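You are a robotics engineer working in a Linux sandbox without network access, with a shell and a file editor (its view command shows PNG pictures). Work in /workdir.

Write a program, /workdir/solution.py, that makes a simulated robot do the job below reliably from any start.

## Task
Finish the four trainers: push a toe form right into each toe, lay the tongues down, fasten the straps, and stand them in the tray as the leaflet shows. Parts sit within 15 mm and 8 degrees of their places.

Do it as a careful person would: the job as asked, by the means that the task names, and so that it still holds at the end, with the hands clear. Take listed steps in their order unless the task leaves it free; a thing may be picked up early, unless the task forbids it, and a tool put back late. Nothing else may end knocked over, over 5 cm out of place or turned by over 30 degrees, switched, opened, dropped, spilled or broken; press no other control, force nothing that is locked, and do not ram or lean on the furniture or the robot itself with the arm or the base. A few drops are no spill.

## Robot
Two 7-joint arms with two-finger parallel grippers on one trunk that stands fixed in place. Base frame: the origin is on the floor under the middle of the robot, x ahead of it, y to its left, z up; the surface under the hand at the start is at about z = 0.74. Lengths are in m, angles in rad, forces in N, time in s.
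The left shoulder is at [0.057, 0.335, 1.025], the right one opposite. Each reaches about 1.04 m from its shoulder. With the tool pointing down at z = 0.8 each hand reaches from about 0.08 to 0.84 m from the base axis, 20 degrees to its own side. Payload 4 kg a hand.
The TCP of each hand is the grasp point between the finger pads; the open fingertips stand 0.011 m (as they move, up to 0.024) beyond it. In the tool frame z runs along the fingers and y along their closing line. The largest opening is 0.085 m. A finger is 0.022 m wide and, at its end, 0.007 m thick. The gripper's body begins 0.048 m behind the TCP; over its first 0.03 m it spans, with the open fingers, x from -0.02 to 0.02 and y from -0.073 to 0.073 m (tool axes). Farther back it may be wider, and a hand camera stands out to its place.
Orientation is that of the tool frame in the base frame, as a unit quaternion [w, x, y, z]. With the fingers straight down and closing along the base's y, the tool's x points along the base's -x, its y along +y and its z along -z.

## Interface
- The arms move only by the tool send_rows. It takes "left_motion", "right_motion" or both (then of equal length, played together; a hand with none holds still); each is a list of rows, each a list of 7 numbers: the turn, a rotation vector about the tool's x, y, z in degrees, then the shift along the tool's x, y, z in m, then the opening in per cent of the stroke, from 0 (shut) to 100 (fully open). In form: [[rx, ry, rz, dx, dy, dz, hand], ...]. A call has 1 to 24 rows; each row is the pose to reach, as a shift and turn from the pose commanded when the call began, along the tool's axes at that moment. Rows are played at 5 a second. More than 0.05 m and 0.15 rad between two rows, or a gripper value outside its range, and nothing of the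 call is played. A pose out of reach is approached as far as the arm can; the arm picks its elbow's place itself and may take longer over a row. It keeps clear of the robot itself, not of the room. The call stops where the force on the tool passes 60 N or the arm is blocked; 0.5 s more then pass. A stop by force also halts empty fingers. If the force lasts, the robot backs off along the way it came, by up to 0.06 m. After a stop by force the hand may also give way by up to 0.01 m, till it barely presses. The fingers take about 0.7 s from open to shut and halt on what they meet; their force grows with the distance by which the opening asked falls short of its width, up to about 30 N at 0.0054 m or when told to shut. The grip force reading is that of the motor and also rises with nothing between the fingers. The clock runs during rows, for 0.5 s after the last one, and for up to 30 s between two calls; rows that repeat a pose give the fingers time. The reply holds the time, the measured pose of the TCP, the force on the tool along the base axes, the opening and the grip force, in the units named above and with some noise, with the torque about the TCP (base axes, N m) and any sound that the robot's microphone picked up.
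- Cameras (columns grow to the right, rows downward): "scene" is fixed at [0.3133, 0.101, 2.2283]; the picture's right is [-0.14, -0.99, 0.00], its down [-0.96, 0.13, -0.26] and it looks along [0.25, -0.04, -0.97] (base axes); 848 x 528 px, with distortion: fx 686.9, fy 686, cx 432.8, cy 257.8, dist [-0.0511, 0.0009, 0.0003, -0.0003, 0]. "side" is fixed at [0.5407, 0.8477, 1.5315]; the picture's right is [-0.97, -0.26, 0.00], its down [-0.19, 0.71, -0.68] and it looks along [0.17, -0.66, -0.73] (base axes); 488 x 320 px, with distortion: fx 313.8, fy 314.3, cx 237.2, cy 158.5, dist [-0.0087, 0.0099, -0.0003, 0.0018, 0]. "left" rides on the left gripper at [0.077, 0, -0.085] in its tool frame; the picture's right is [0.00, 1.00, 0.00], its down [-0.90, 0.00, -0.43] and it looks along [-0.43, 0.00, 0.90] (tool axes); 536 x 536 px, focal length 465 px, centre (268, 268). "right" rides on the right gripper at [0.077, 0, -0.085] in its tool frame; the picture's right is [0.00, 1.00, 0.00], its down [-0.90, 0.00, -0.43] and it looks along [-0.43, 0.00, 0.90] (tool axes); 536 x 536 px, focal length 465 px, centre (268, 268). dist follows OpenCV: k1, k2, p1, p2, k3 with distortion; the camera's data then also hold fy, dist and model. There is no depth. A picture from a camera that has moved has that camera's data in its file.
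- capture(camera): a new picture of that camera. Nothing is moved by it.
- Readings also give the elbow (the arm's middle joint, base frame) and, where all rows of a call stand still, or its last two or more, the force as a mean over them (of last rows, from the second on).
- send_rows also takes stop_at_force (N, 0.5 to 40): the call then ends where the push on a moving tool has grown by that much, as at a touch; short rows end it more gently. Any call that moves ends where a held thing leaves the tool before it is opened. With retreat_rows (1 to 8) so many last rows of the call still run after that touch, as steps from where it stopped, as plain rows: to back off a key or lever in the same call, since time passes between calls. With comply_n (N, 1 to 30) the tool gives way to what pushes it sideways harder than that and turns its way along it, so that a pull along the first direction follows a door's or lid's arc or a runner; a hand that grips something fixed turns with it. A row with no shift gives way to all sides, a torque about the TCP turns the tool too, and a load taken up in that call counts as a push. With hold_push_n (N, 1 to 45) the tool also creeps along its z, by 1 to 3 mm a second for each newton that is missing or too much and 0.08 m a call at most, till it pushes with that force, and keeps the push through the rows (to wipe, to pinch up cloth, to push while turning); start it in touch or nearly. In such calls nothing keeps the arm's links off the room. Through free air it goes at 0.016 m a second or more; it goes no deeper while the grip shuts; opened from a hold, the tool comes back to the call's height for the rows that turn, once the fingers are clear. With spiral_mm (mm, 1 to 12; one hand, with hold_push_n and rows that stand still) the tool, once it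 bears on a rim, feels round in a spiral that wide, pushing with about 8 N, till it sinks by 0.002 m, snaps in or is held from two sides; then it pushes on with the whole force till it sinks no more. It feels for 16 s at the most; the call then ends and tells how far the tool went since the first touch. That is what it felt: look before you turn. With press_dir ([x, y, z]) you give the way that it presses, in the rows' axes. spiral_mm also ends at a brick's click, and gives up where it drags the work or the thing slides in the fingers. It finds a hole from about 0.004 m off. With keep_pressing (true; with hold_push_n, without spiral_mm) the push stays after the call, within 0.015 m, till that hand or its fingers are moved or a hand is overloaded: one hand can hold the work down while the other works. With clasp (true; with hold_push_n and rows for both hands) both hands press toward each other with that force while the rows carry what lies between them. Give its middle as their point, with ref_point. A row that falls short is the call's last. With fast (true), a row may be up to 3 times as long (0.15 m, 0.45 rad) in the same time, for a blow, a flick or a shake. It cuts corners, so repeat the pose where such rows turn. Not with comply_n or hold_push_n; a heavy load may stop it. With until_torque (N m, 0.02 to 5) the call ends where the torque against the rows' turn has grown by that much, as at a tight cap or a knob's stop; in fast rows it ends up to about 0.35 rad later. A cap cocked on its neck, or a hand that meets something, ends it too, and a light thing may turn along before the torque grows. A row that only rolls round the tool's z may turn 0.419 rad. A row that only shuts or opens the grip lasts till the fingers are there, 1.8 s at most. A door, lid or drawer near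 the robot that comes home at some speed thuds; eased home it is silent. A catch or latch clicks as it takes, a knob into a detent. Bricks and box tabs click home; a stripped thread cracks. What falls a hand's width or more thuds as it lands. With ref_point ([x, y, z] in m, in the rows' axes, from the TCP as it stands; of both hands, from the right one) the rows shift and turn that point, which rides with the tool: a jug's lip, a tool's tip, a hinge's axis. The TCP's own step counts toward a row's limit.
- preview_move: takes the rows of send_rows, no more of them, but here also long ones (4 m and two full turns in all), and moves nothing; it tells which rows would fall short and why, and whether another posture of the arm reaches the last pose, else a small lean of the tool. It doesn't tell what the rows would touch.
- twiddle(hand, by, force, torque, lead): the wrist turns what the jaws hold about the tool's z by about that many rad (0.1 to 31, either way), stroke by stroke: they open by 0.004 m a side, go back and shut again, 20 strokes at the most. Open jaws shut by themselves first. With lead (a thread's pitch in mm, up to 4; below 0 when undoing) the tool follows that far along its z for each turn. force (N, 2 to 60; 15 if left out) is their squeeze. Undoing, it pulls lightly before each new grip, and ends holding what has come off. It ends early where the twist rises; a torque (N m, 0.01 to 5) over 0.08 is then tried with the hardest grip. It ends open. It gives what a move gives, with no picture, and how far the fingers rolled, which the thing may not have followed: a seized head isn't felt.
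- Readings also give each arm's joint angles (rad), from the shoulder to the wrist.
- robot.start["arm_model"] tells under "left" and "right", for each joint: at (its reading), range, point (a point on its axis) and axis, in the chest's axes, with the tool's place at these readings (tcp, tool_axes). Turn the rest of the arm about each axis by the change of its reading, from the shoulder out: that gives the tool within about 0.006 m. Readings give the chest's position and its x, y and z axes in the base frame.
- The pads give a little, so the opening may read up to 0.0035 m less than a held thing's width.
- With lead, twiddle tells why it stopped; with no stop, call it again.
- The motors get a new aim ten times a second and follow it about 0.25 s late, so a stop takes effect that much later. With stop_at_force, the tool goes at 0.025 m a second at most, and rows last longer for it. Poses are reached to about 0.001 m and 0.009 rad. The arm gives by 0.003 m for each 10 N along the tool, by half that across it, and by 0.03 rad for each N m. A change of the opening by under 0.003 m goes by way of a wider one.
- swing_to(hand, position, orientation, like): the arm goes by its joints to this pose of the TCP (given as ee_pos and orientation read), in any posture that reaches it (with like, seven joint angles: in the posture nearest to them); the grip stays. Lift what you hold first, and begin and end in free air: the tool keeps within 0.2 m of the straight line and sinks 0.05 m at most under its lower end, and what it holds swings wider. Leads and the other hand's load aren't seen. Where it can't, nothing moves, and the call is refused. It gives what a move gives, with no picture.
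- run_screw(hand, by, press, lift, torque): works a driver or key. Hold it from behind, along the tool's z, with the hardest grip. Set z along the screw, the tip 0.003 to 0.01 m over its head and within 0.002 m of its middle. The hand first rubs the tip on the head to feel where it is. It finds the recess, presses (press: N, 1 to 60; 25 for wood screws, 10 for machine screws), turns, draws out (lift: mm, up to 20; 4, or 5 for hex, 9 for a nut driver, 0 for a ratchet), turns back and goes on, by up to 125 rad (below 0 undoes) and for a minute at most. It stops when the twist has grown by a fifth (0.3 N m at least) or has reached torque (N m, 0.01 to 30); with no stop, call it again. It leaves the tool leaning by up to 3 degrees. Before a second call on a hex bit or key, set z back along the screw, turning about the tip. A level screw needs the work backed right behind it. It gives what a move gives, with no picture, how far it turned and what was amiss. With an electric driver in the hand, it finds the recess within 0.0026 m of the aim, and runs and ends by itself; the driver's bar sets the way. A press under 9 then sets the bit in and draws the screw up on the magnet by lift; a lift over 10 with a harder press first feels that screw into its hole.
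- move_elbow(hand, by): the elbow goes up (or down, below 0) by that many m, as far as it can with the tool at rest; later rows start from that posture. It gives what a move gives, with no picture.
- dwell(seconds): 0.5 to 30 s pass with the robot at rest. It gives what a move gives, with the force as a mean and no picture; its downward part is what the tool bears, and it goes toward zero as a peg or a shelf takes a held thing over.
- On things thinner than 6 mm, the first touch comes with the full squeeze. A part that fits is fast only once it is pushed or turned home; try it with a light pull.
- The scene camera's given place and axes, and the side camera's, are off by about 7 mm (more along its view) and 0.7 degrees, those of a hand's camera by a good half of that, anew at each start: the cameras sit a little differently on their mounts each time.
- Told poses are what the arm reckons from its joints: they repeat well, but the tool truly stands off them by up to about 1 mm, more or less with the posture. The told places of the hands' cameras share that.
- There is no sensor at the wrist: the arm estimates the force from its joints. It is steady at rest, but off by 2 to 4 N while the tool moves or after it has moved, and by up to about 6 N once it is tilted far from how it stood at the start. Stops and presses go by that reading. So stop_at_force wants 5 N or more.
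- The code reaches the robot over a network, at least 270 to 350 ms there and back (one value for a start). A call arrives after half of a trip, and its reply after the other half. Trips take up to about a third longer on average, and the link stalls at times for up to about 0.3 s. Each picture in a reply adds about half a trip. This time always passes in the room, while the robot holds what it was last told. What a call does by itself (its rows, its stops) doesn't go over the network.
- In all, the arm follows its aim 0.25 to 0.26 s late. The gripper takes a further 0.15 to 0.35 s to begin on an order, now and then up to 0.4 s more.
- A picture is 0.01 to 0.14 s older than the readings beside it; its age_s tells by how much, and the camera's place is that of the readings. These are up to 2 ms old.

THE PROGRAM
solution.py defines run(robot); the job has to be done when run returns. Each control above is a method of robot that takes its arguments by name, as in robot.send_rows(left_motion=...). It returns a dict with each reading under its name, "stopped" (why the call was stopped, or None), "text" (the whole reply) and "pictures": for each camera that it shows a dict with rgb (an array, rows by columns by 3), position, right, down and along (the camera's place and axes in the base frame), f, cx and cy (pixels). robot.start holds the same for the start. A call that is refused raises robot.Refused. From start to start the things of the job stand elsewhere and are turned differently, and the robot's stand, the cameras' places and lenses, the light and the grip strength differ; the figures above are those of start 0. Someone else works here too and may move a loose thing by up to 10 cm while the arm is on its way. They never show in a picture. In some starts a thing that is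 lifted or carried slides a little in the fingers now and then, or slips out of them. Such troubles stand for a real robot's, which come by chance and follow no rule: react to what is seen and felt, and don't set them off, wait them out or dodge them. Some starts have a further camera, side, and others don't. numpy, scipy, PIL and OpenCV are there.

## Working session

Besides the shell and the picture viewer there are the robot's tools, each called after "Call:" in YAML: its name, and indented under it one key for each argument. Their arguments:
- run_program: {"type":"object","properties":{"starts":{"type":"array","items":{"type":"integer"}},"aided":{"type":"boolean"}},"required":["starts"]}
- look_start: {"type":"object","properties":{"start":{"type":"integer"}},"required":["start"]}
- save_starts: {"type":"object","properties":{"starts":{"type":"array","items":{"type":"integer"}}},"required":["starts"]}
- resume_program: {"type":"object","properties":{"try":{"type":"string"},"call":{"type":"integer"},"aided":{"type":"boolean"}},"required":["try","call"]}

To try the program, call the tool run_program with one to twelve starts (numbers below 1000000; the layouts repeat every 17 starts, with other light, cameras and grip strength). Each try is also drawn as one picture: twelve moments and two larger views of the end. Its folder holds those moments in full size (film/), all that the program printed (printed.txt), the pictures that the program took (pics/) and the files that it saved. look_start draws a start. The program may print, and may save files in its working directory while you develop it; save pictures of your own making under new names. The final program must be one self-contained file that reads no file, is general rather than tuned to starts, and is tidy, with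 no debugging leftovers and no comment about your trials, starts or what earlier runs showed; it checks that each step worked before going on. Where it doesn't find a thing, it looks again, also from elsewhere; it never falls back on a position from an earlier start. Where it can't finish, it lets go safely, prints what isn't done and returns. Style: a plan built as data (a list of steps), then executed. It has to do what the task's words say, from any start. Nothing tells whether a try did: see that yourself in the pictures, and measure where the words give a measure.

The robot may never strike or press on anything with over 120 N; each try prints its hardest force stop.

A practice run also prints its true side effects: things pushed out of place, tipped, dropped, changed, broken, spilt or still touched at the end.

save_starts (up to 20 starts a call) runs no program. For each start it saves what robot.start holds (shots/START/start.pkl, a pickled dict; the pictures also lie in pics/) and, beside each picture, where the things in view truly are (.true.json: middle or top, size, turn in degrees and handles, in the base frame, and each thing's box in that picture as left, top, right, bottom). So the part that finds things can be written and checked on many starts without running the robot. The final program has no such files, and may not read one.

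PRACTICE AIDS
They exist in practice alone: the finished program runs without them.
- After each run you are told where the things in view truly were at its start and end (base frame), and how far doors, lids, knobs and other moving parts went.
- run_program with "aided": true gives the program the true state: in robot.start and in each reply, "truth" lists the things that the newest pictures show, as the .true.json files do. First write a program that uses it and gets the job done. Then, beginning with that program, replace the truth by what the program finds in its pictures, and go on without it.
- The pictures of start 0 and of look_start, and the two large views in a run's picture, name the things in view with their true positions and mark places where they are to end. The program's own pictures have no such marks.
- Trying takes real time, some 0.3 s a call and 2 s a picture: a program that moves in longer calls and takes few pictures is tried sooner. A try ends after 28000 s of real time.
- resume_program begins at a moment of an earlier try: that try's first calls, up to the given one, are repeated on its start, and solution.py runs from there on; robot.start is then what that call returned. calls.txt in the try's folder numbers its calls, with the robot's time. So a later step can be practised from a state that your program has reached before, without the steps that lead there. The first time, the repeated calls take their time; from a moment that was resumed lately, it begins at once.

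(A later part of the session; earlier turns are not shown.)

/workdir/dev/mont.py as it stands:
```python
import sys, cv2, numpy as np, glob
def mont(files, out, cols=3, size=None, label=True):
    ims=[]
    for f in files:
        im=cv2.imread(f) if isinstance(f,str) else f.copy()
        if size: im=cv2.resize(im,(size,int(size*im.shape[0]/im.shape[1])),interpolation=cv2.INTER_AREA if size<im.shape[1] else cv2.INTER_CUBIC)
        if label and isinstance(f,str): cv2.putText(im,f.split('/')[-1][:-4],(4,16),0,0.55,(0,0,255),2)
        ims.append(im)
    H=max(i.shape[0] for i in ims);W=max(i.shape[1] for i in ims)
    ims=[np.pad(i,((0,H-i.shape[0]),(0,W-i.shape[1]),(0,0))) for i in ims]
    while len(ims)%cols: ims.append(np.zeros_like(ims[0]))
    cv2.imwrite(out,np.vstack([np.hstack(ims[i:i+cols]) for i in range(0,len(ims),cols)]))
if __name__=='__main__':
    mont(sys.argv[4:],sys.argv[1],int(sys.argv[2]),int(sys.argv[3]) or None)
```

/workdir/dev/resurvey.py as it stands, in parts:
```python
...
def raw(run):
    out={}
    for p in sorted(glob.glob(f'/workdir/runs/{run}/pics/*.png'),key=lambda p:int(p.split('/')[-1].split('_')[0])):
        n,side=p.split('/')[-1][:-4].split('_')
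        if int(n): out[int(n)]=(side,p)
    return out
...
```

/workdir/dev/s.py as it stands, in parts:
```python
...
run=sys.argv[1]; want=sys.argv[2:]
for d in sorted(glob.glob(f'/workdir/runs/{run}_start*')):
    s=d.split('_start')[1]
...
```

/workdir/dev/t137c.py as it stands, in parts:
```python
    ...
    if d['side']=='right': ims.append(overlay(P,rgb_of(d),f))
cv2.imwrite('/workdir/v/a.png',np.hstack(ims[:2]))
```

Call:
run_program:
  starts: [179,180,181,182,183,184,185,186,187,188]

```text
start 179: the program ran to its end; ended at 1491 s after 612 calls; force stops 0; side effects: none; picture: runs/050_start179/film.png
truly, at the start (base frame, m): pair tray middle [0.641, 0.069, 0.752], turned -90.0 degrees; blue left trainer middle [0.656, 0.365, 0.793], turned -93.0 degrees; toe form middle [0.895, 0.553, 0.76], turned 80.0 degrees; blue right trainer middle [0.644, 0.607, 0.793], turned -24.0 degrees; toe form middle [0.844, 0.324, 0.76], turned 177.0 degrees; green left trainer middle [0.653, -0.353, 0.793], turned -104.0 degrees; toe form middle [0.848, -0.148, 0.76], turned 4.0 degrees; green right trainer middle [0.65, -0.212, 0.793], turned -86.0 degrees; toe form middle [0.84, -0.378, 0.76], turned -3.0 degrees; blue left strap end middle [0.655, 0.287, 0.88], turned to 68.8 degrees (shut 0.0, open 70.0); blue left tongue middle [0.68, 0.364, 0.845], turned to 60.0 degrees (shut 0.0, open 75.0); blue left outer collar middle [0.623, 0.396, 0.812], turned to -0.0 degrees (shut 0.0, open 28.0); blue left inner collar middle [0.62, 0.339, 0.812], turned to -0.0 degrees (shut 0.0, open 28.0); blue left strap middle [0.656, 0.305, 0.824], turned to 86.0 degrees (shut 0.0, open 88.0); green right strap end middle [0.648, -0.135, 0.88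], turned to 68.8 degrees (shut 0.0, open 70.0); green right inner collar middle [0.613, -0.187, 0.812], turned to -0.0 degrees (shut 0.0, open 28.0)
truly, at the end (base frame, m): pair tray middle [0.641, 0.069, 0.752], turned -90.0 degrees; blue left trainer middle [0.642, 0.224, 0.798], turned -90.0 degrees; toe form middle [0.69, 0.124, 0.788], turned -93.0 degrees; blue right trainer middle [0.639, 0.122, 0.798], turned -90.0 degrees; toe form middle [0.694, 0.221, 0.788], turned -89.0 degrees; green left trainer middle [0.641, 0.015, 0.798], turned -90.0 degrees; toe form middle [0.693, 0.013, 0.788], turned -89.0 degrees; green right trainer middle [0.64, -0.087, 0.798], turned -90.0 degrees; toe form middle [0.692, -0.085, 0.788], turned -88.0 degrees; blue left outer collar middle [0.608, 0.253, 0.817], turned to -0.0 degrees (shut 0.0, open 28.0); blue left tongue middle [0.638, 0.225, 0.825], turned to -0.0 degrees (shut 0.0, open 75.0); blue left inner collar middle [0.608, 0.196, 0.817], turned to -0.0 degrees (shut 0.0, open 28.0); blue left strap end middle [0.645, 0.256, 0.816], turned to -0.0 degrees (shut 0.0, open 70.0); blue left strap middle [0.645, 0.207, 0.83], turned to -0.0 degrees (shut 0.0, open 88.0); blue right inner collar middle [0.605, 0.15, 0.817], turned to -0.0 degrees (shut 0.0, open 28.0); blue right strap middle [0.642, 0.139, 0.83], turned to -0.0 degrees (shut 0.0, open 88.0)
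truly, parts that move: blue left strap end turns from 0 (shut) to 70 (open) degrees: 68.8 at the start, -0 to 69.7 on the way, -0 at the end; blue left tongue turns from 0 (shut) to 75 (open) degrees: 60 at the start, -0 to 65.3 on the way, -0 at the end; blue left outer collar turns from 0 (shut) to 28 (open) degrees: -0 at the start, -0 to 10.1 on the way, -0 at the end; blue left inner collar turns from 0 (shut) to 28 (open) degrees: -0 at the start, -0 to 11.9 on the way, -0 at the end; blue left strap turns from 0 (shut) to 88 (open) degrees: 86 at the start, -0 to 87.1 on the way, -0 at the end; green right strap end turns from 0 (shut) to 70 (open) degrees: 68.8 at the start, -0 to 70.1 on the way, -0 at the end; green right inner collar turns from 0 (shut) to 28 (open) degrees: -0 at the start, -0 to 12.5 on the way, -0 at the end; blue right outer collar turns from 0 (shut) to 28 (open) degrees: -0 at the start, -0 to 11.1 on the way, -0 at the end
toe form in the blue right trainer: the form is not where it was

start 180: the program ran to its end; ended at 1731 s after 709 calls; force stops 0; side effects: none; picture: runs/050_start180/film.png
truly, at the start (base frame, m): pair tray middle [0.713, 0.081, 0.752], turned -89.0 degrees; blue left trainer middle [0.696, 0.371, 0.793], turned -92.0 degrees; toe form middle [0.93, 0.508, 0.76], turned 112.0 degrees; blue right trainer middle [0.694, 0.565, 0.793], turned -4.0 degrees; toe form middle [0.895, 0.356, 0.76], turned -178.0 degrees; green left trainer middle [0.697, -0.374, 0.793], turned -80.0 degrees; toe form middle [0.893, -0.19, 0.76], turned 3.0 degrees; green right trainer middle [0.701, -0.232, 0.793], turned -93.0 degrees; toe form middle [0.952, -0.3, 0.76], turned 88.0 degrees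; blue left strap end middle [0.696, 0.294, 0.88], turned to 68.8 degrees (shut 0.0, open 70.0); blue left inner collar middle [0.66, 0.345, 0.812], turned to -0.0 degrees (shut 0.0, open 28.0); blue left strap middle [0.696, 0.312, 0.824], turned to 86.0 degrees (shut 0.0, open 88.0); green right strap end middle [0.708, -0.155, 0.88], turned to 68.8 degrees (shut 0.0, open 70.0); blue left outer collar middle [0.662, 0.402, 0.812], turned to -0.0 degrees (shut 0.0, open 28.0); blue left tongue middle [0.72, 0.371, 0.845], turned to 60.0 degrees (shut 0.0, open 75.0); green right inner collar middle [0.667, -0.203, 0.812], turned to -0.0 degrees (shut 0.0, open 28.0)
truly, at the end (base frame, m): pair tray middle [0.713, 0.081, 0.752], turned -89.0 degrees; blue left trainer middle [0.71, 0.236, 0.798], turned -90.0 degrees; toe form middle [0.763, 0.137, 0.788], turned -87.0 degrees; blue right trainer middle [0.711, 0.136, 0.798], turned -89.0 degrees; toe form middle [0.761, 0.234, 0.788], turned -88.0 degrees; green left trainer middle [0.714, 0.028, 0.798], turned -90.0 degrees; toe form middle [0.766, -0.072, 0.788], turned -92.0 degrees; green right trainer middle [0.716, -0.075, 0.798], turned -89.0 degrees; toe form middle [0.765, 0.026, 0.788], turned -90.0 degrees; blue left outer collar middle [0.676, 0.264, 0.817], turned to -0.0 degrees (shut 0.0, open 28.0); blue left inner collar middle [0.676, 0.207, 0.817], turned to -0.0 degrees (shut 0.0, open 28.0); blue left tongue middle [0.706, 0.236, 0.825], turned to -0.0 degrees (shut 0.0, open 75.0); blue left strap end middle [0.713, 0.268, 0.816], turned to -0.0 degrees (shut 0.0, open 70.0); blue left strap middle [0.713, 0.218, 0.83], turned to -0.0 degrees (shut 0.0, open 88.0); blue right inner collar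 middle [0.676, 0.163, 0.817], turned to -0.0 degrees (shut 0.0, open 28.0); blue right strap middle [0.714, 0.153, 0.83], turned to -0.0 degrees (shut 0.0, open 88.0)
truly, parts that move: blue left strap end turns from 0 (shut) to 70 (open) degrees: 68.8 at the start, -0 to 69.3 on the way, -0 at the end; blue left inner collar turns from 0 (shut) to 28 (open) degrees: -0 at the start, -0 to 12.7 on the way, -0 at the end; blue left strap turns from 0 (shut) to 88 (open) degrees: 86 at the start, -0 to 86.6 on the way, -0 at the end; green right strap end turns from 0 (shut) to 70 (open) degrees: 68.8 at the start, -0 to 70.2 on the way, -0 at the end; blue left outer collar turns from 0 (shut) to 28 (open) degrees: -0 at the start, -0 to 10.3 on the way, -0 at the end; blue left tongue turns from 0 (shut) to 75 (open) degrees: 60 at the start, -0 to 61.5 on the way, -0 at the end; green right inner collar turns from 0 (shut) to 28 (open) degrees: -0 at the start, -0 to 12.8 on the way, -0 at the end; green left outer collar turns from 0 (shut) to 28 (open) degrees: -0 at the start, -0 to 11.7 on the way, -0 at the end
toe form in the green right trainer: the right hand was stopped on its way
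toe form in the green right trainer: the right hand was stopped on its way

start 181: the program ran to its end; ended at 1561 s after 650 calls; force stops 0; side effects: none; picture: runs/050_start181/film.png
truly, at the start (base frame, m): pair tray middle [0.648, 0.071, 0.752], turned -90.0 degrees; blue left trainer middle [0.65, 0.363, 0.793], turned -88.0 degrees; toe form middle [0.874, 0.5, 0.76], turned 179.0 degrees; blue right trainer middle [0.639, 0.498, 0.793], turned -97.0 degrees; toe form middle [0.837, 0.295, 0.76], turned -168.0 degrees; green left trainer middle [0.636, -0.366, 0.793], turned -97.0 degrees; toe form middle [0.847, -0.214, 0.76], turned 13.0 degrees; green right trainer middle [0.646, -0.235, 0.793], turned -95.0 degrees; toe form middle [0.894, -0.39, 0.76], turned 179.0 degrees; green right strap end middle [0.655, -0.159, 0.88], turned to 68.8 degrees (shut 0.0, open 70.0); green right inner collar middle [0.613, -0.205, 0.812], turned to -0.0 degrees (shut 0.0, open 28.0); green right strap middle [0.653, -0.176, 0.824], turned to 86.0 degrees (shut 0.0, open 88.0); green right tongue middle [0.669, -0.238, 0.845], turned to 60.0 degrees (shut 0.0, open 75.0); green right outer collar middle [0.609, -0.262, 0.812], turned to -0.0 degrees (shut 0.0, open 28.0); green left outer collar middle [0.605, -0.332, 0.812], turned to -0.0 degrees (shut 0.0, open 28.0); green left tongue middle [0.659, -0.368, 0.845], turned to 60.0 degrees (shut 0.0, open 75.0)
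truly, at the end (base frame, m): pair tray middle [0.648, 0.071, 0.752], turned -90.0 degrees; blue left trainer middle [0.65, 0.226, 0.798], turned -91.0 degrees; toe form middle [0.703, 0.222, 0.788], turned -93.0 degrees; blue right trainer middle [0.647, 0.124, 0.798], turned -91.0 degrees; toe form middle [0.697, 0.125, 0.788], turned -93.0 degrees; green left trainer middle [0.646, 0.017, 0.798], turned -91.0 degrees; toe form middle [0.697, 0.015, 0.788], turned -90.0 degrees; green right trainer middle [0.646, -0.085, 0.798], turned -91.0 degrees; toe form middle [0.697, -0.084, 0.788], turned -92.0 degrees; blue left outer collar middle [0.616, 0.256, 0.817], turned to -0.0 degrees (shut 0.0, open 28.0); blue left inner collar middle [0.615, 0.199, 0.817], turned to -0.0 degrees (shut 0.0, open 28.0); blue left tongue middle [0.646, 0.227, 0.825], turned to -0.0 degrees (shut 0.0, open 75.0); blue left strap end middle [0.654, 0.258, 0.816], turned to -0.0 degrees (shut 0.0, open 70.0); blue left strap middle [0.652, 0.209, 0.83], turned to -0.0 degrees (shut 0.0, open 88.0); blue right inner collar middle [0.612, 0.152, 0.817], turned to -0.0 degrees (shut 0.0, open 28.0); blue right strap middle [0.65, 0.142, 0.83], turned to -0.0 degrees (shut 0.0, open 88.0)
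truly, parts that move: green right strap end turns from 0 (shut) to 70 (open) degrees: 68.8 at the start, -0 to 69.1 on the way, -0 at the end; green right inner collar turns from 0 (shut) to 28 (open) degrees: -0 at the start, -0 to 12.7 on the way, -0 at the end; green right strap turns from 0 (shut) to 88 (open) degrees: 86 at the start, -0 to 86.4 on the way, -0 at the end; green right tongue turns from 0 (shut) to 75 (open) degrees: 60 at the start, -0 to 65.2 on the way, -0 at the end; green right outer collar turns from 0 (shut) to 28 (open) degrees: -0 at the start, -0 to 10.7 on the way, -0 at the end; green left outer collar turns from 0 (shut) to 28 (open) degrees: -0 at the start, -0 to 10 on the way, -0 at the end; green left tongue turns from 0 (shut) to 75 (open) degrees: 60 at the start, -0 to 61.5 on the way, -0 at the end; green left strap end turns from 0 (shut) to 70 (open) degrees: 68.8 at the start, -0 to 69.8 on the way, -0 at the end

start 182: the program ran to its end; ended at 1301 s after 563 calls; force stops 0; side effects: none; picture: runs/050_start182/film.png
truly, at the start (base frame, m): pair tray middle [0.648, 0.081, 0.752], turned -86.0 degrees; blue left trainer middle [0.633, 0.384, 0.793], turned -89.0 degrees; toe form middle [0.895, 0.481, 0.76], turned 95.0 degrees; blue right trainer middle [0.655, 0.543, 0.793], turned -81.0 degrees; toe form middle [0.843, 0.291, 0.76], turned 179.0 degrees; green left trainer middle [0.665, -0.417, 0.793], turned -62.0 degrees; toe form middle [0.877, -0.185, 0.76], turned -175.0 degrees; green right trainer middle [0.661, -0.245, 0.793], turned -91.0 degrees; toe form middle [0.851, -0.359, 0.76], turned 174.0 degrees; green right strap end middle [0.666, -0.168, 0.88], turned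 to 68.8 degrees (shut 0.0, open 70.0); green right inner collar middle [0.627, -0.217, 0.812], turned to -0.0 degrees (shut 0.0, open 28.0); green right strap middle [0.665, -0.186, 0.824], turned to 86.0 degrees (shut 0.0, open 88.0); green right tongue middle [0.685, -0.247, 0.845], turned to 60.0 degrees (shut 0.0, open 75.0); green right outer collar middle [0.626, -0.274, 0.812], turned to -0.0 degrees (shut 0.0, open 28.0); blue left strap end middle [0.638, 0.307, 0.88], turned to 68.8 degrees (shut 0.0, open 70.0); green left outer collar middle [0.62, -0.407, 0.812], turned to -0.0 degrees (shut 0.0, open 28.0)
truly, at the end (base frame, m): pair tray middle [0.648, 0.081, 0.752], turned -86.0 degrees; blue left trainer middle [0.636, 0.238, 0.798], turned -86.0 degrees; toe form middle [0.694, 0.136, 0.788], turned -86.0 degrees; blue right trainer middle [0.643, 0.133, 0.798], turned -86.0 degrees; toe form middle [0.687, 0.24, 0.788], turned -84.0 degrees; green left trainer middle [0.652, 0.03, 0.798], turned -86.0 degrees; toe form middle [0.703, 0.032, 0.788], turned -84.0 degrees; green right trainer middle [0.66, -0.073, 0.798], turned -86.0 degrees; toe form middle [0.71, -0.068, 0.788], turned -88.0 degrees; blue left outer collar middle [0.599, 0.264, 0.817], turned to -0.0 degrees (shut 0.0, open 28.0); blue left tongue middle [0.631, 0.238, 0.825], turned to -0.0 degrees (shut 0.0, open 75.0); blue left inner collar middle [0.604, 0.208, 0.817], turned to -0.0 degrees (shut 0.0, open 28.0); blue left strap end middle [0.637, 0.27, 0.816], turned to -0.0 degrees (shut 0.0, open 70.0); blue left strap middle [0.64, 0.221, 0.83], turned to -0.0 degrees (shut 0.0, open 88.0); blue right inner collar middle [0.607, 0.158, 0.817], turned to -0.0 degrees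 (shut 0.0, open 28.0); blue right strap middle [0.645, 0.15, 0.83], turned to -0.0 degrees (shut 0.0, open 88.0)
truly, parts that move: green right strap end turns from 0 (shut) to 70 (open) degrees: 68.8 at the start, -0 to 69.2 on the way, -0 at the end; green right inner collar turns from 0 (shut) to 28 (open) degrees: -0 at the start, -0 to 12.2 on the way, -0 at the end; green right strap turns from 0 (shut) to 88 (open) degrees: 86 at the start, -0 to 86.5 on the way, -0 at the end; green right tongue turns from 0 (shut) to 75 (open) degrees: 60 at the start, -0 to 61.5 on the way, -0 at the end; green right outer collar turns from 0 (shut) to 28 (open) degrees: -0 at the start, -0 to 10.8 on the way, -0 at the end; blue left strap end turns from 0 (shut) to 70 (open) degrees: 68.8 at the start, -0 to 69.7 on the way, -0 at the end; green left outer collar turns from 0 (shut) to 28 (open) degrees: -0 at the start, -0 to 15.8 on the way, -0 at the end; green left tongue turns from 0 (shut) to 75 (open) degrees: 60 at the start, -0 to 61 on the way, -0 at the end

start 183: the program ran to its end; ended at 1657 s after 669 calls; force stops 0; side effects: none; picture: runs/050_start183/film.png
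truly, at the start (base frame, m): pair tray middle [0.725, 0.08, 0.752], turned -90.0 degrees; blue left trainer middle [0.712, 0.368, 0.793], turned -85.0 degrees; toe form middle [0.913, 0.513, 0.76], turned 111.0 degrees; blue right trainer middle [0.678, 0.518, 0.793], turned -84.0 degrees; toe form middle [0.885, 0.363, 0.76], turned 179.0 degrees; green left trainer middle [0.672, -0.335, 0.793], turned -90.0 degrees; toe form middle [0.978, -0.208, 0.76], turned 92.0 degrees; green right trainer middle [0.698, -0.218, 0.793], turned -92.0 degrees; toe form middle [0.879, -0.364, 0.76], turned 155.0 degrees; blue left strap end middle [0.721, 0.291, 0.88], turned to 68.8 degrees (shut 0.0, open 70.0); blue left inner collar middle [0.68, 0.338, 0.812], turned to -0.0 degrees (shut 0.0, open 28.0); blue left strap middle [0.719, 0.309, 0.824], turned to 86.0 degrees (shut 0.0, open 88.0); blue left outer collar middle [0.675, 0.394, 0.812], turned to -0.0 degrees (shut 0.0, open 28.0); green right strap end middle [0.704, -0.141, 0.88], turned to 68.8 degrees (shut 0.0, open 70.0); blue left tongue middle [0.736, 0.371, 0.845], turned to 60.0 degrees (shut 0.0, open 75.0); green right inner collar middle [0.664, -0.188, 0.812], turned to -0.0 degrees (shut 0.0, open 28.0)
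truly, at the end (base frame, m): pair tray middle [0.725, 0.08, 0.752], turned -90.0 degrees; blue left trainer middle [0.723, 0.235, 0.798], turned -90.0 degrees; toe form middle [0.774, 0.134, 0.788], turned -90.0 degrees; blue right trainer middle [0.723, 0.132, 0.798], turned -90.0 degrees; toe form middle [0.774, 0.234, 0.788], turned -88.0 degrees; green left trainer middle [0.725, 0.028, 0.798], turned -90.0 degrees; toe form middle [0.775, 0.027, 0.788], turned -89.0 degrees; green right trainer middle [0.726, -0.075, 0.798], turned -89.0 degrees; toe form middle [0.776, -0.073, 0.788], turned -90.0 degrees; blue left outer collar middle [0.689, 0.264, 0.817], turned to -0.0 degrees (shut 0.0, open 28.0); blue left inner collar middle [0.689, 0.207, 0.817], turned to -0.0 degrees (shut 0.0, open 28.0); blue left tongue middle [0.719, 0.236, 0.825], turned to -0.0 degrees (shut 0.0, open 75.0); blue left strap end middle [0.726, 0.268, 0.816], turned to -0.0 degrees (shut 0.0, open 70.0); blue left strap middle [0.726, 0.218, 0.83], turned to -0.0 degrees (shut 0.0, open 88.0); blue right inner collar middle [0.688, 0.159, 0.817], turned to -0.0 degrees (shut 0.0, open 28.0); blue right strap middle [0.725, 0.149, 0.83], turned to -0.0 degrees (shut 0.0, open 88.0)
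truly, parts that move: blue left strap end turns from 0 (shut) to 70 (open) degrees: 68.8 at the start, -0 to 69.3 on the way, -0 at the end; blue left inner collar turns from 0 (shut) to 28 (open) degrees: -0 at the start, -0 to 12.8 on the way, -0 at the end; blue left strap turns from 0 (shut) to 88 (open) degrees: 86 at the start, -0 to 86.6 on the way, -0 at the end; blue left outer collar turns from 0 (shut) to 28 (open) degrees: -0 at the start, -0 to 10.8 on the way, -0 at the end; green right strap end turns from 0 (shut) to 70 (open) degrees: 68.8 at the start, -0 to 69.3 on the way, -0 at the end; blue left tongue turns from 0 (shut) to 75 (open) degrees: 60 at the start, -0 to 61.7 on the way, -0 at the end; green right inner collar turns from 0 (shut) to 28 (open) degrees: -0 at the start, -0 to 12.6 on the way, -0 at the end; green left strap end turns from 0 (shut) to 70 (open) degrees: 68.8 at the start, -0 to 70 on the way, -0 at the end
toe form in the green right trainer: the right hand was stopped on its way
toe form in the green right trainer: the right hand was stopped on its way

start 184: the program ran to its end; ended at 1632 s after 689 calls; force stops 0; side effects: none; picture: runs/050_start184/film.png
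truly, at the start (base frame, m): pair tray middle [0.65, 0.07, 0.752], turned -93.0 degrees; blue left trainer middle [0.66, 0.375, 0.793], turned -90.0 degrees; toe form middle [0.937, 0.512, 0.76], turned 48.0 degrees; blue right trainer middle [0.665, 0.537, 0.793], turned -80.0 degrees; toe form middle [0.831, 0.364, 0.76], turned -178.0 degrees; green left trainer middle [0.664, -0.379, 0.793], turned -60.0 degrees; toe form middle [0.846, -0.124, 0.76], turned -3.0 degrees; green right trainer middle [0.651, -0.21, 0.793], turned -92.0 degrees; toe form middle [0.849, -0.333, 0.76], turned -11.0 degrees; blue left strap end middle [0.664, 0.298, 0.88], turned to 68.8 degrees (shut 0.0, open 70.0); blue left inner collar middle [0.626, 0.347, 0.812], turned to -0.0 degrees (shut 0.0, open 28.0); blue left tongue middle [0.684, 0.376, 0.845], turned to 60.0 degrees (shut 0.0, open 75.0); blue left outer collar middle [0.625, 0.404, 0.812], turned to -0.0 degrees (shut 0.0, open 28.0); blue left strap middle [0.663, 0.315, 0.824], turned to 86.0 degrees (shut 0.0, open 88.0); green right strap end middle [0.657, -0.133, 0.88], turned to 68.8 degrees (shut 0.0, open 70.0); blue right outer collar middle [0.636, 0.503, 0.812], turned to -0.0 degrees (shut 0.0, open 28.0)
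truly, at the end (base frame, m): pair tray middle [0.65, 0.07, 0.752], turned -93.0 degrees; blue left trainer middle [0.658, 0.225, 0.798], turned -93.0 degrees; toe form middle [0.708, 0.221, 0.788], turned -90.0 degrees; blue right trainer middle [0.652, 0.121, 0.798], turned -92.0 degrees; toe form middle [0.703, 0.12, 0.788], turned -94.0 degrees; green left trainer middle [0.647, 0.018, 0.798], turned -92.0 degrees; toe form middle [0.693, -0.085, 0.788], turned -95.0 degrees; green right trainer middle [0.642, -0.084, 0.798], turned -93.0 degrees; toe form middle [0.698, 0.015, 0.788], turned -91.0 degrees; blue left outer collar middle [0.625, 0.256, 0.817], turned to -0.0 degrees (shut 0.0, open 28.0); blue left inner collar middle [0.622, 0.199, 0.817], turned to -0.0 degrees (shut 0.0, open 28.0); blue left tongue middle [0.653, 0.226, 0.825], turned to -0.0 degrees (shut 0.0, open 75.0); blue left strap end middle [0.662, 0.257, 0.816], turned to -0.0 degrees (shut 0.0, open 70.0); blue left strap middle [0.66, 0.208, 0.83], turned to -0.0 degrees (shut 0.0, open 88.0); blue right inner collar middle [0.618, 0.151, 0.817], turned to -0.0 degrees (shut 0.0, open 28.0); green right outer collar middle [0.606, -0.112, 0.817], turned to -0.0 degrees (shut 0.0, open 28.0)
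truly, parts that move: blue left strap end turns from 0 (shut) to 70 (open) degrees: 68.8 at the start, -0 to 70 on the way, -0 at the end; blue left inner collar turns from 0 (shut) to 28 (open) degrees: -0 at the start, -0 to 12.4 on the way, -0 at the end; blue left tongue turns from 0 (shut) to 75 (open) degrees: 60 at the start, -0 to 62.8 on the way, -0 at the end; blue left outer collar turns from 0 (shut) to 28 (open) degrees: -0 at the start, -0 to 10.7 on the way, -0 at the end; blue left strap turns from 0 (shut) to 88 (open) degrees: 86 at the start, -0 to 87.5 on the way, -0 at the end; green right strap end turns from 0 (shut) to 70 (open) degrees: 68.8 at the start, -0 to 69.6 on the way, -0 at the end; blue right outer collar turns from 0 (shut) to 28 (open) degrees: -0 at the start, -0 to 10.6 on the way, -0 at the end; blue right tongue turns from 0 (shut) to 75 (open) degrees: 60 at the start, -0 to 62.3 on the way, -0 at the end
toe form in the green left trainer: the form is not where it was
toe form in the green left trainer: the right hand was stopped on its way

start 185: the program ran to its end; ended at 1505 s after 622 calls; force stops 0; side effects: none; picture: runs/050_start185/film.png
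truly, at the start (base frame, m): pair tray middle [0.635, 0.075, 0.752], turned 87.0 degrees; blue left trainer middle [0.652, 0.367, 0.793], turned -84.0 degrees; toe form middle [0.965, 0.516, 0.76], turned 110.0 degrees; blue right trainer middle [0.641, 0.495, 0.793], turned -92.0 degrees; toe form middle [0.915, 0.379, 0.76], turned 84.0 degrees; green left trainer middle [0.638, -0.4, 0.793], turned -90.0 degrees; toe form middle [0.901, -0.209, 0.76], turned -125.0 degrees; green right trainer middle [0.652, -0.216, 0.793], turned -96.0 degrees; toe form middle [0.903, -0.379, 0.76], turned -138.0 degrees; green right strap end middle [0.662, -0.139, 0.88], turned to 68.8 degrees (shut 0.0, open 70.0); green right inner collar middle [0.62, -0.185, 0.812], turned to -0.0 degrees (shut 0.0, open 28.0); green right strap middle [0.66, -0.157, 0.824], turned to 86.0 degrees (shut 0.0, open 88.0); green right outer collar middle [0.615, -0.241, 0.812], turned to -0.0 degrees (shut 0.0, open 28.0); green right tongue middle [0.675, -0.219, 0.845], turned to 60.0 degrees (shut 0.0, open 75.0); green left outer collar middle [0.603, -0.37, 0.812], turned to -0.0 degrees (shut 0.0, open 28.0); green left tongue middle [0.662, -0.399, 0.845], turned to 60.0 degrees (shut 0.0, open 75.0)
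truly, at the end (base frame, m): pair tray middle [0.635, 0.075, 0.752], turned 87.0 degrees; blue left trainer middle [0.626, -0.08, 0.798], turned 87.0 degrees; toe form middle [0.582, 0.025, 0.788], turned 85.0 degrees; blue right trainer middle [0.633, 0.024, 0.798], turned 87.0 degrees; toe form middle [0.575, -0.077, 0.788], turned 88.0 degrees; green left trainer middle [0.639, 0.126, 0.798], turned 87.0 degrees; toe form middle [0.592, 0.232, 0.788], turned 86.0 degrees; green right trainer middle [0.643, 0.231, 0.798], turned 87.0 degrees; toe form middle [0.588, 0.13, 0.788], turned 88.0 degrees; green right strap end middle [0.641, 0.263, 0.816], turned to -0.0 degrees (shut 0.0, open 70.0); green right strap middle [0.639, 0.214, 0.83], turned to -0.0 degrees (shut 0.0, open 88.0); green right tongue middle [0.647, 0.231, 0.825], turned to -0.0 degrees (shut 0.0, open 75.0); green right outer collar middle [0.679, 0.258, 0.817], turned to -0.0 degrees (shut 0.0, open 28.0); green left strap middle [0.637, 0.144, 0.83], turned to -0.0 degrees (shut 0.0, open 88.0); green right inner collar middle [0.676, 0.201, 0.817], turned to -0.0 degrees (shut 0.0, open 28.0); green left tongue middle [0.644, 0.125, 0.825], turned to -0.0 degrees (shut 0.0, open 75.0)
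truly, parts that move: green right strap end turns from 0 (shut) to 70 (open) degrees: 68.8 at the start, -0 to 69.5 on the way, -0 at the end; green right inner collar turns from 0 (shut) to 28 (open) degrees: -0 at the start, -0 to 12 on the way, -0 at the end; green right strap turns from 0 (shut) to 88 (open) degrees: 86 at the start, -0 to 86.8 on the way, -0 at the end; green right outer collar turns from 0 (shut) to 28 (open) degrees: -0 at the start, -0 to 10.4 on the way, -0 at the end; green right tongue turns from 0 (shut) to 75 (open) degrees: 60 at the start, -0 to 62.2 on the way, -0 at the end; green left outer collar turns from 0 (shut) to 28 (open) degrees: -0 at the start, -0 to 10 on the way, -0 at the end; green left tongue turns from 0 (shut) to 75 (open) degrees: 60 at the start, -0 to 62.9 on the way, -0 at the end; blue right strap end turns from 0 (shut) to 70 (open) degrees: 68.8 at the start, -0 to 69.5 on the way, -0 at the end
toe form in the blue right trainer: the form is not where it was
toe form in the blue left trainer: the form is nowhere to be seen
toe form in the blue left trainer: the left hand was stopped on its way

start 186: the program ran to its end; ended at 1686 s after 730 calls; force stops 0; side effects: none; picture: runs/050_start186/film.png
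truly, at the start (base frame, m): pair tray middle [0.693, 0.069, 0.752], turned -91.0 degrees; blue left trainer middle [0.683, 0.372, 0.793], turned -87.0 degrees; toe form middle [0.951, 0.55, 0.76], turned -120.0 degrees; blue right trainer middle [0.681, 0.554, 0.793], turned -56.0 degrees; toe form middle [0.883, 0.306, 0.76], turned 171.0 degrees; green left trainer middle [0.686, -0.38, 0.793], turned -78.0 degrees; toe form middle [0.939, -0.192, 0.76], turned -19.0 degrees; green right trainer middle [0.712, -0.242, 0.793], turned -88.0 degrees; toe form middle [0.98, -0.388, 0.76], turned 134.0 degrees; green right strap end middle [0.713, -0.165, 0.88], turned to 68.8 degrees (shut 0.0, open 70.0); green right inner collar middle [0.677, -0.215, 0.812], turned to -0.0 degrees (shut 0.0, open 28.0); green right strap middle [0.713, -0.183, 0.824], turned to 86.0 degrees (shut 0.0, open 88.0); green right outer collar middle [0.679, -0.272, 0.812], turned to -0.0 degrees (shut 0.0, open 28.0); green right tongue middle [0.736, -0.242, 0.845], turned to 60.0 degrees (shut 0.0, open 75.0); green left outer collar middle [0.646, -0.359, 0.812], turned to -0.0 degrees (shut 0.0, open 28.0); green left tongue middle [0.709, -0.374, 0.845], turned to 60.0 degrees (shut 0.0, open 75.0)
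truly, at the end (base frame, m): pair tray middle [0.693, 0.069, 0.752], turned -91.0 degrees; blue left trainer middle [0.693, 0.225, 0.798], turned -90.0 degrees; toe form middle [0.744, 0.224, 0.788], turned -89.0 degrees; blue right trainer middle [0.695, 0.123, 0.798], turned -90.0 degrees; toe form middle [0.745, 0.124, 0.788], turned -92.0 degrees; green left trainer middle [0.689, 0.017, 0.798], turned -91.0 degrees; toe form middle [0.74, 0.015, 0.788], turned -91.0 degrees; green right trainer middle [0.688, -0.085, 0.798], turned -91.0 degrees; toe form middle [0.739, -0.087, 0.788], turned -90.0 degrees; blue left outer collar middle [0.659, 0.254, 0.817], turned to -0.0 degrees (shut 0.0, open 28.0); blue left inner collar middle [0.659, 0.197, 0.817], turned to -0.0 degrees (shut 0.0, open 28.0); blue left tongue middle [0.689, 0.226, 0.825], turned to -0.0 degrees (shut 0.0, open 75.0); blue left strap end middle [0.696, 0.257, 0.816], turned to -0.0 degrees (shut 0.0, open 70.0); blue left strap middle [0.696, 0.208, 0.83], turned to -0.0 degrees (shut 0.0, open 88.0); blue right inner collar middle [0.66, 0.151, 0.817], turned to -0.0 degrees (shut 0.0, open 28.0); green right outer collar middle [0.653, -0.114, 0.817], turned to -0.0 degrees (shut 0.0, open 28.0)
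truly, parts that move: green right strap end turns from 0 (shut) to 70 (open) degrees: 68.8 at the start, -0 to 69.4 on the way, -0 at the end; green right inner collar turns from 0 (shut) to 28 (open) degrees: -0 at the start, -0 to 11.7 on the way, -0 at the end; green right strap turns from 0 (shut) to 88 (open) degrees: 86 at the start, -0 to 86.7 on the way, -0 at the end; green right outer collar turns from 0 (shut) to 28 (open) degrees: -0 at the start, -0 to 10.5 on the way, -0 at the end; green right tongue turns from 0 (shut) to 75 (open) degrees: 60 at the start, -0 to 62.5 on the way, -0 at the end; green left outer collar turns from 0 (shut) to 28 (open) degrees: -0 at the start, -0 to 9.8 on the way, -0 at the end; green left tongue turns from 0 (shut) to 75 (open) degrees: 60 at the start, -0 to 66.8 on the way, -0 at the end; blue left strap end turns from 0 (shut) to 70 (open) degrees: 68.8 at the start, -0 to 70.4 on the way, -0 at the end
toe form in the blue left trainer: the left hand was stopped on its way
toe form in the blue left trainer: the form did not go into the blue left trainer

start 187: the program ran to its end; ended at 1446 s after 607 calls; force stops 0; side effects: none; picture: runs/050_start187/film.png
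truly, at the start (base frame, m): pair tray middle [0.652, 0.069, 0.752], turned -90.0 degrees; blue left trainer middle [0.635, 0.392, 0.793], turned -86.0 degrees; toe form middle [0.886, 0.482, 0.76], turned -112.0 degrees; blue right trainer middle [0.674, 0.538, 0.793], turned -93.0 degrees; toe form middle [0.879, 0.346, 0.76], turned 72.0 degrees; green left trainer middle [0.643, -0.373, 0.793], turned -89.0 degrees; toe form middle [0.835, -0.153, 0.76], turned -2.0 degrees; green right trainer middle [0.665, -0.233, 0.793], turned -90.0 degrees; toe form middle [0.904, -0.32, 0.76], turned 4.0 degrees; green right strap end middle [0.668, -0.156, 0.88], turned to 68.8 degrees (shut 0.0, open 70.0); blue left strap end middle [0.643, 0.315, 0.88], turned to 68.8 degrees (shut 0.0, open 70.0); green right inner collar middle [0.63, -0.205, 0.812], turned to -0.0 degrees (shut 0.0, open 28.0); green right outer collar middle [0.63, -0.262, 0.812], turned to -0.0 degrees (shut 0.0, open 28.0); green right tongue middle [0.689, -0.234, 0.845], turned to 60.0 degrees (shut 0.0, open 75.0); green right strap middle [0.668, -0.174, 0.824], turned to 86.0 degrees (shut 0.0, open 88.0); blue left inner collar middle [0.602, 0.362, 0.812], turned to -0.0 degrees (shut 0.0, open 28.0)
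truly, at the end (base frame, m): pair tray middle [0.652, 0.069, 0.752], turned -90.0 degrees; blue left trainer middle [0.653, 0.225, 0.798], turned -90.0 degrees; toe form middle [0.704, 0.224, 0.788], turned -90.0 degrees; blue right trainer middle [0.651, 0.121, 0.798], turned -90.0 degrees; toe form middle [0.701, 0.123, 0.788], turned -92.0 degrees; green left trainer middle [0.651, 0.017, 0.798], turned -90.0 degrees; toe form middle [0.701, -0.084, 0.788], turned -91.0 degrees; green right trainer middle [0.65, -0.086, 0.798], turned -90.0 degrees; toe form middle [0.703, 0.015, 0.788], turned -89.0 degrees; blue left outer collar middle [0.619, 0.254, 0.817], turned to -0.0 degrees (shut 0.0, open 28.0); blue left inner collar middle [0.618, 0.197, 0.817], turned to -0.0 degrees (shut 0.0, open 28.0); blue left tongue middle [0.648, 0.226, 0.825], turned to -0.0 degrees (shut 0.0, open 75.0); blue left strap end middle [0.656, 0.257, 0.816], turned to -0.0 degrees (shut 0.0, open 70.0); blue left strap middle [0.656, 0.208, 0.83], turned to -0.0 degrees (shut 0.0, open 88.0); blue right inner collar middle [0.616, 0.149, 0.817], turned to -0.0 degrees (shut 0.0, open 28.0); blue right strap middle [0.654, 0.138, 0.83], turned to -0.0 degrees (shut 0.0, open 88.0)
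truly, parts that move: green right strap end turns from 0 (shut) to 70 (open) degrees: 68.8 at the start, -0 to 69.2 on the way, -0 at the end; blue left strap end turns from 0 (shut) to 70 (open) degrees: 68.8 at the start, -0 to 69.2 on the way, -0 at the end; green right inner collar turns from 0 (shut) to 28 (open) degrees: -0 at the start, -0 to 10.7 on the way, -0 at the end; green right outer collar turns from 0 (shut) to 28 (open) degrees: -0 at the start, -0 to 11.6 on the way, -0 at the end; green right tongue turns from 0 (shut) to 75 (open) degrees: 60 at the start, -0 to 64.4 on the way, -0 at the end; green right strap turns from 0 (shut) to 88 (open) degrees: 86 at the start, -0 to 86.5 on the way, -0 at the end; blue left inner collar turns from 0 (shut) to 28 (open) degrees: -0 at the start, -0 to 11.3 on the way, -0 at the end; blue left strap turns from 0 (shut) to 88 (open) degrees: 86 at the start, -0 to 86.5 on the way, -0 at the end
blue right trainer in its bay: the left hand was stopped on its way

start 188: the program ran to its end; ended at 1672 s after 702 calls; force stops 0; side effects: none; picture: runs/050_start188/film.png
truly, at the start (base frame, m): pair tray middle [0.701, 0.094, 0.752], turned -90.0 degrees; blue left trainer middle [0.72, 0.372, 0.793], turned -90.0 degrees; toe form middle [0.903, 0.505, 0.76], turned -29.0 degrees; blue right trainer middle [0.707, 0.56, 0.793], turned -49.0 degrees; toe form middle [0.909, 0.247, 0.76], turned -178.0 degrees; green left trainer middle [0.682, -0.365, 0.793], turned -78.0 degrees; toe form middle [0.887, -0.142, 0.76], turned 0.0 degrees; green right trainer middle [0.693, -0.192, 0.793], turned -86.0 degrees; toe form middle [1.007, -0.321, 0.76], turned -75.0 degrees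; green right strap end middle [0.69, -0.114, 0.88], turned to 68.8 degrees (shut 0.0, open 70.0); green right inner collar middle [0.656, -0.167, 0.812], turned to -0.0 degrees (shut 0.0, open 28.0); green right strap middle [0.691, -0.132, 0.824], turned to 86.0 degrees (shut 0.0, open 88.0); green right outer collar middle [0.66, -0.223, 0.812], turned to -0.0 degrees (shut 0.0, open 28.0); green right tongue middle [0.717, -0.191, 0.845], turned to 60.0 degrees (shut 0.0, open 75.0); blue left strap end middle [0.722, 0.294, 0.88], turned to 68.8 degrees (shut 0.0, open 70.0); blue left inner collar middle [0.685, 0.344, 0.812], turned to -0.0 degrees (shut 0.0, open 28.0)
truly, at the end (base frame, m): pair tray middle [0.674, 0.101, 0.752], turned -96.0 degrees; blue left trainer middle [0.689, 0.258, 0.798], turned -96.0 degrees; toe form middle [0.73, 0.151, 0.788], turned -96.0 degrees; blue right trainer middle [0.679, 0.156, 0.798], turned -95.0 degrees; toe form middle [0.741, 0.25, 0.788], turned -100.0 degrees; green left trainer middle [0.667, 0.05, 0.798], turned -95.0 degrees; toe form middle [0.707, -0.054, 0.788], turned -98.0 degrees; green right trainer middle [0.655, -0.052, 0.798], turned -96.0 degrees; toe form middle [0.719, 0.043, 0.788], turned -98.0 degrees; blue left outer collar middle [0.657, 0.29, 0.817], turned to -0.0 degrees (shut 0.0, open 28.0); blue left inner collar middle [0.652, 0.233, 0.817], turned to -0.0 degrees (shut 0.0, open 28.0); blue left tongue middle [0.685, 0.259, 0.825], turned to -0.0 degrees (shut 0.0, open 75.0); blue right inner collar middle [0.647, 0.187, 0.817], turned to -0.0 degrees (shut 0.0, open 28.0); blue left strap middle [0.69, 0.24, 0.83], turned to -0.0 degrees (shut 0.0, open 88.0); blue left strap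 end middle [0.695, 0.289, 0.816], turned to -0.0 degrees (shut 0.0, open 70.0); blue right strap middle [0.684, 0.173, 0.83], turned to -0.0 degrees (shut 0.0, open 88.0)
truly, parts that move: green right strap end turns from 0 (shut) to 70 (open) degrees: 68.8 at the start, -0 to 70 on the way, -0 at the end; green right inner collar turns from 0 (shut) to 28 (open) degrees: -0 at the start, -0 to 11.1 on the way, -0 at the end; green right strap turns from 0 (shut) to 88 (open) degrees: 86 at the start, -0 to 87.5 on the way, -0 at the end; green right outer collar turns from 0 (shut) to 28 (open) degrees: -0 at the start, -0 to 10.6 on the way, -0 at the end; green right tongue turns from 0 (shut) to 75 (open) degrees: 60 at the start, -0 to 61.9 on the way, -0 at the end; blue left strap end turns from 0 (shut) to 70 (open) degrees: 68.8 at the start, -0 to 69.2 on the way, -0 at the end; blue left inner collar turns from 0 (shut) to 28 (open) degrees: -0 at the start, -0 to 11.3 on the way, -0 at the end; blue left strap turns from 0 (shut) to 88 (open) degrees: 86 at the start, -0 to 86.5 on the way, -0 at the end
toe form in the green left trainer: the right hand was stopped on its way
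```

```bash
cd /workdir; cp solution.py solution_v15.py; ls runs/050_start179/film; python3 - <<'E'
import cv2,glob
for f in sorted(glob.glob('runs/050_start179/film/*'))[-3:]: print(f,cv2.imread(f).shape if f.endswith('png') or f.endswith('jpg') else '')
E
cat dev/last.sh
```

```text
00_0s.png
01_41s.png
02_107s.png
03_165s.png
04_246s.png
05_344s.png
06_539s.png
07_748s.png
08_974s.png
09_1138s.png
10_1332s.png
11_1491s.png
runs/050_start179/film/09_1138s.png (400, 640, 3)
runs/050_start179/film/10_1332s.png (400, 640, 3)
runs/050_start179/film/11_1491s.png (400, 640, 3)
#!/bin/bash
# last.sh cols size : prints the newest run's log, makes v/a.png of its snaps
cd /workdir; R=$(ls -d runs/* | tail -1); date +%T; echo $R; grep -v '^ *\.$' $R/printed.txt | grep -v '  like ' | sed 's/stop=None//;s/ p=\[[^]]*\]//;s/ rerr=[0-9.]*//' | cut -c1-230
python3 - <<PY
import sys; sys.path.insert(0,'dev')
from mont import *
import pickle
ims=[]
for f in sorted(glob.glob('$R/snap_*.pkl')):
    im=list(pickle.load(open(f,'rb'))['pictures'].values())[0]['rgb'][:,:,::-1]
    im=(255*(im/255)**0.75).astype(np.uint8).copy()
    cv2.putText(im,f.split('snap_')[-1][:-4],(5,30),0,1,(0,0,255),2); ims.append(im)
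if ims: mont(ims,'v/a.png',${1:-4},${2:-400})
PY
```

```bash
cd /workdir && cat > dev/ends.py <<'E'
import sys,glob,cv2,numpy as np
run=sys.argv[1]; ims=[]
for d in sorted(glob.glob(f'/workdir/runs/{run}_start*')):
    im=cv2.imread(d+'/film.png'); H,W=im.shape[:2]
    if len(sys.argv)>2: print(im.shape); break
    ps=sorted((p for p in glob.glob(d+'/pics/*.png')),key=lambda p:int(p.split('/')[-1].split('_')[0]))
    # of the last pictures, the one that shows most white
    def mid(p):
        g=cv2.imread(p); w=(g.min(2)>150); return w[100:400].sum()
    p=max(ps[-16::4],key=mid); im=cv2.imread(p)[70:440]
    cv2.putText(im,d.split('_')[-1],(5,25),0,0.9,(0,0,255),2); ims.append(cv2.resize(im,(450,310)))
while len(ims)%3: ims.append(ims[0]*0)
cv2.imwrite('/workdir/v/a.png',np.vstack([np.hstack(ims[i:i+3]) for i in range(0,len(ims),3)]))
E
python3 dev/ends.py 050
```

```text
(no output)
```

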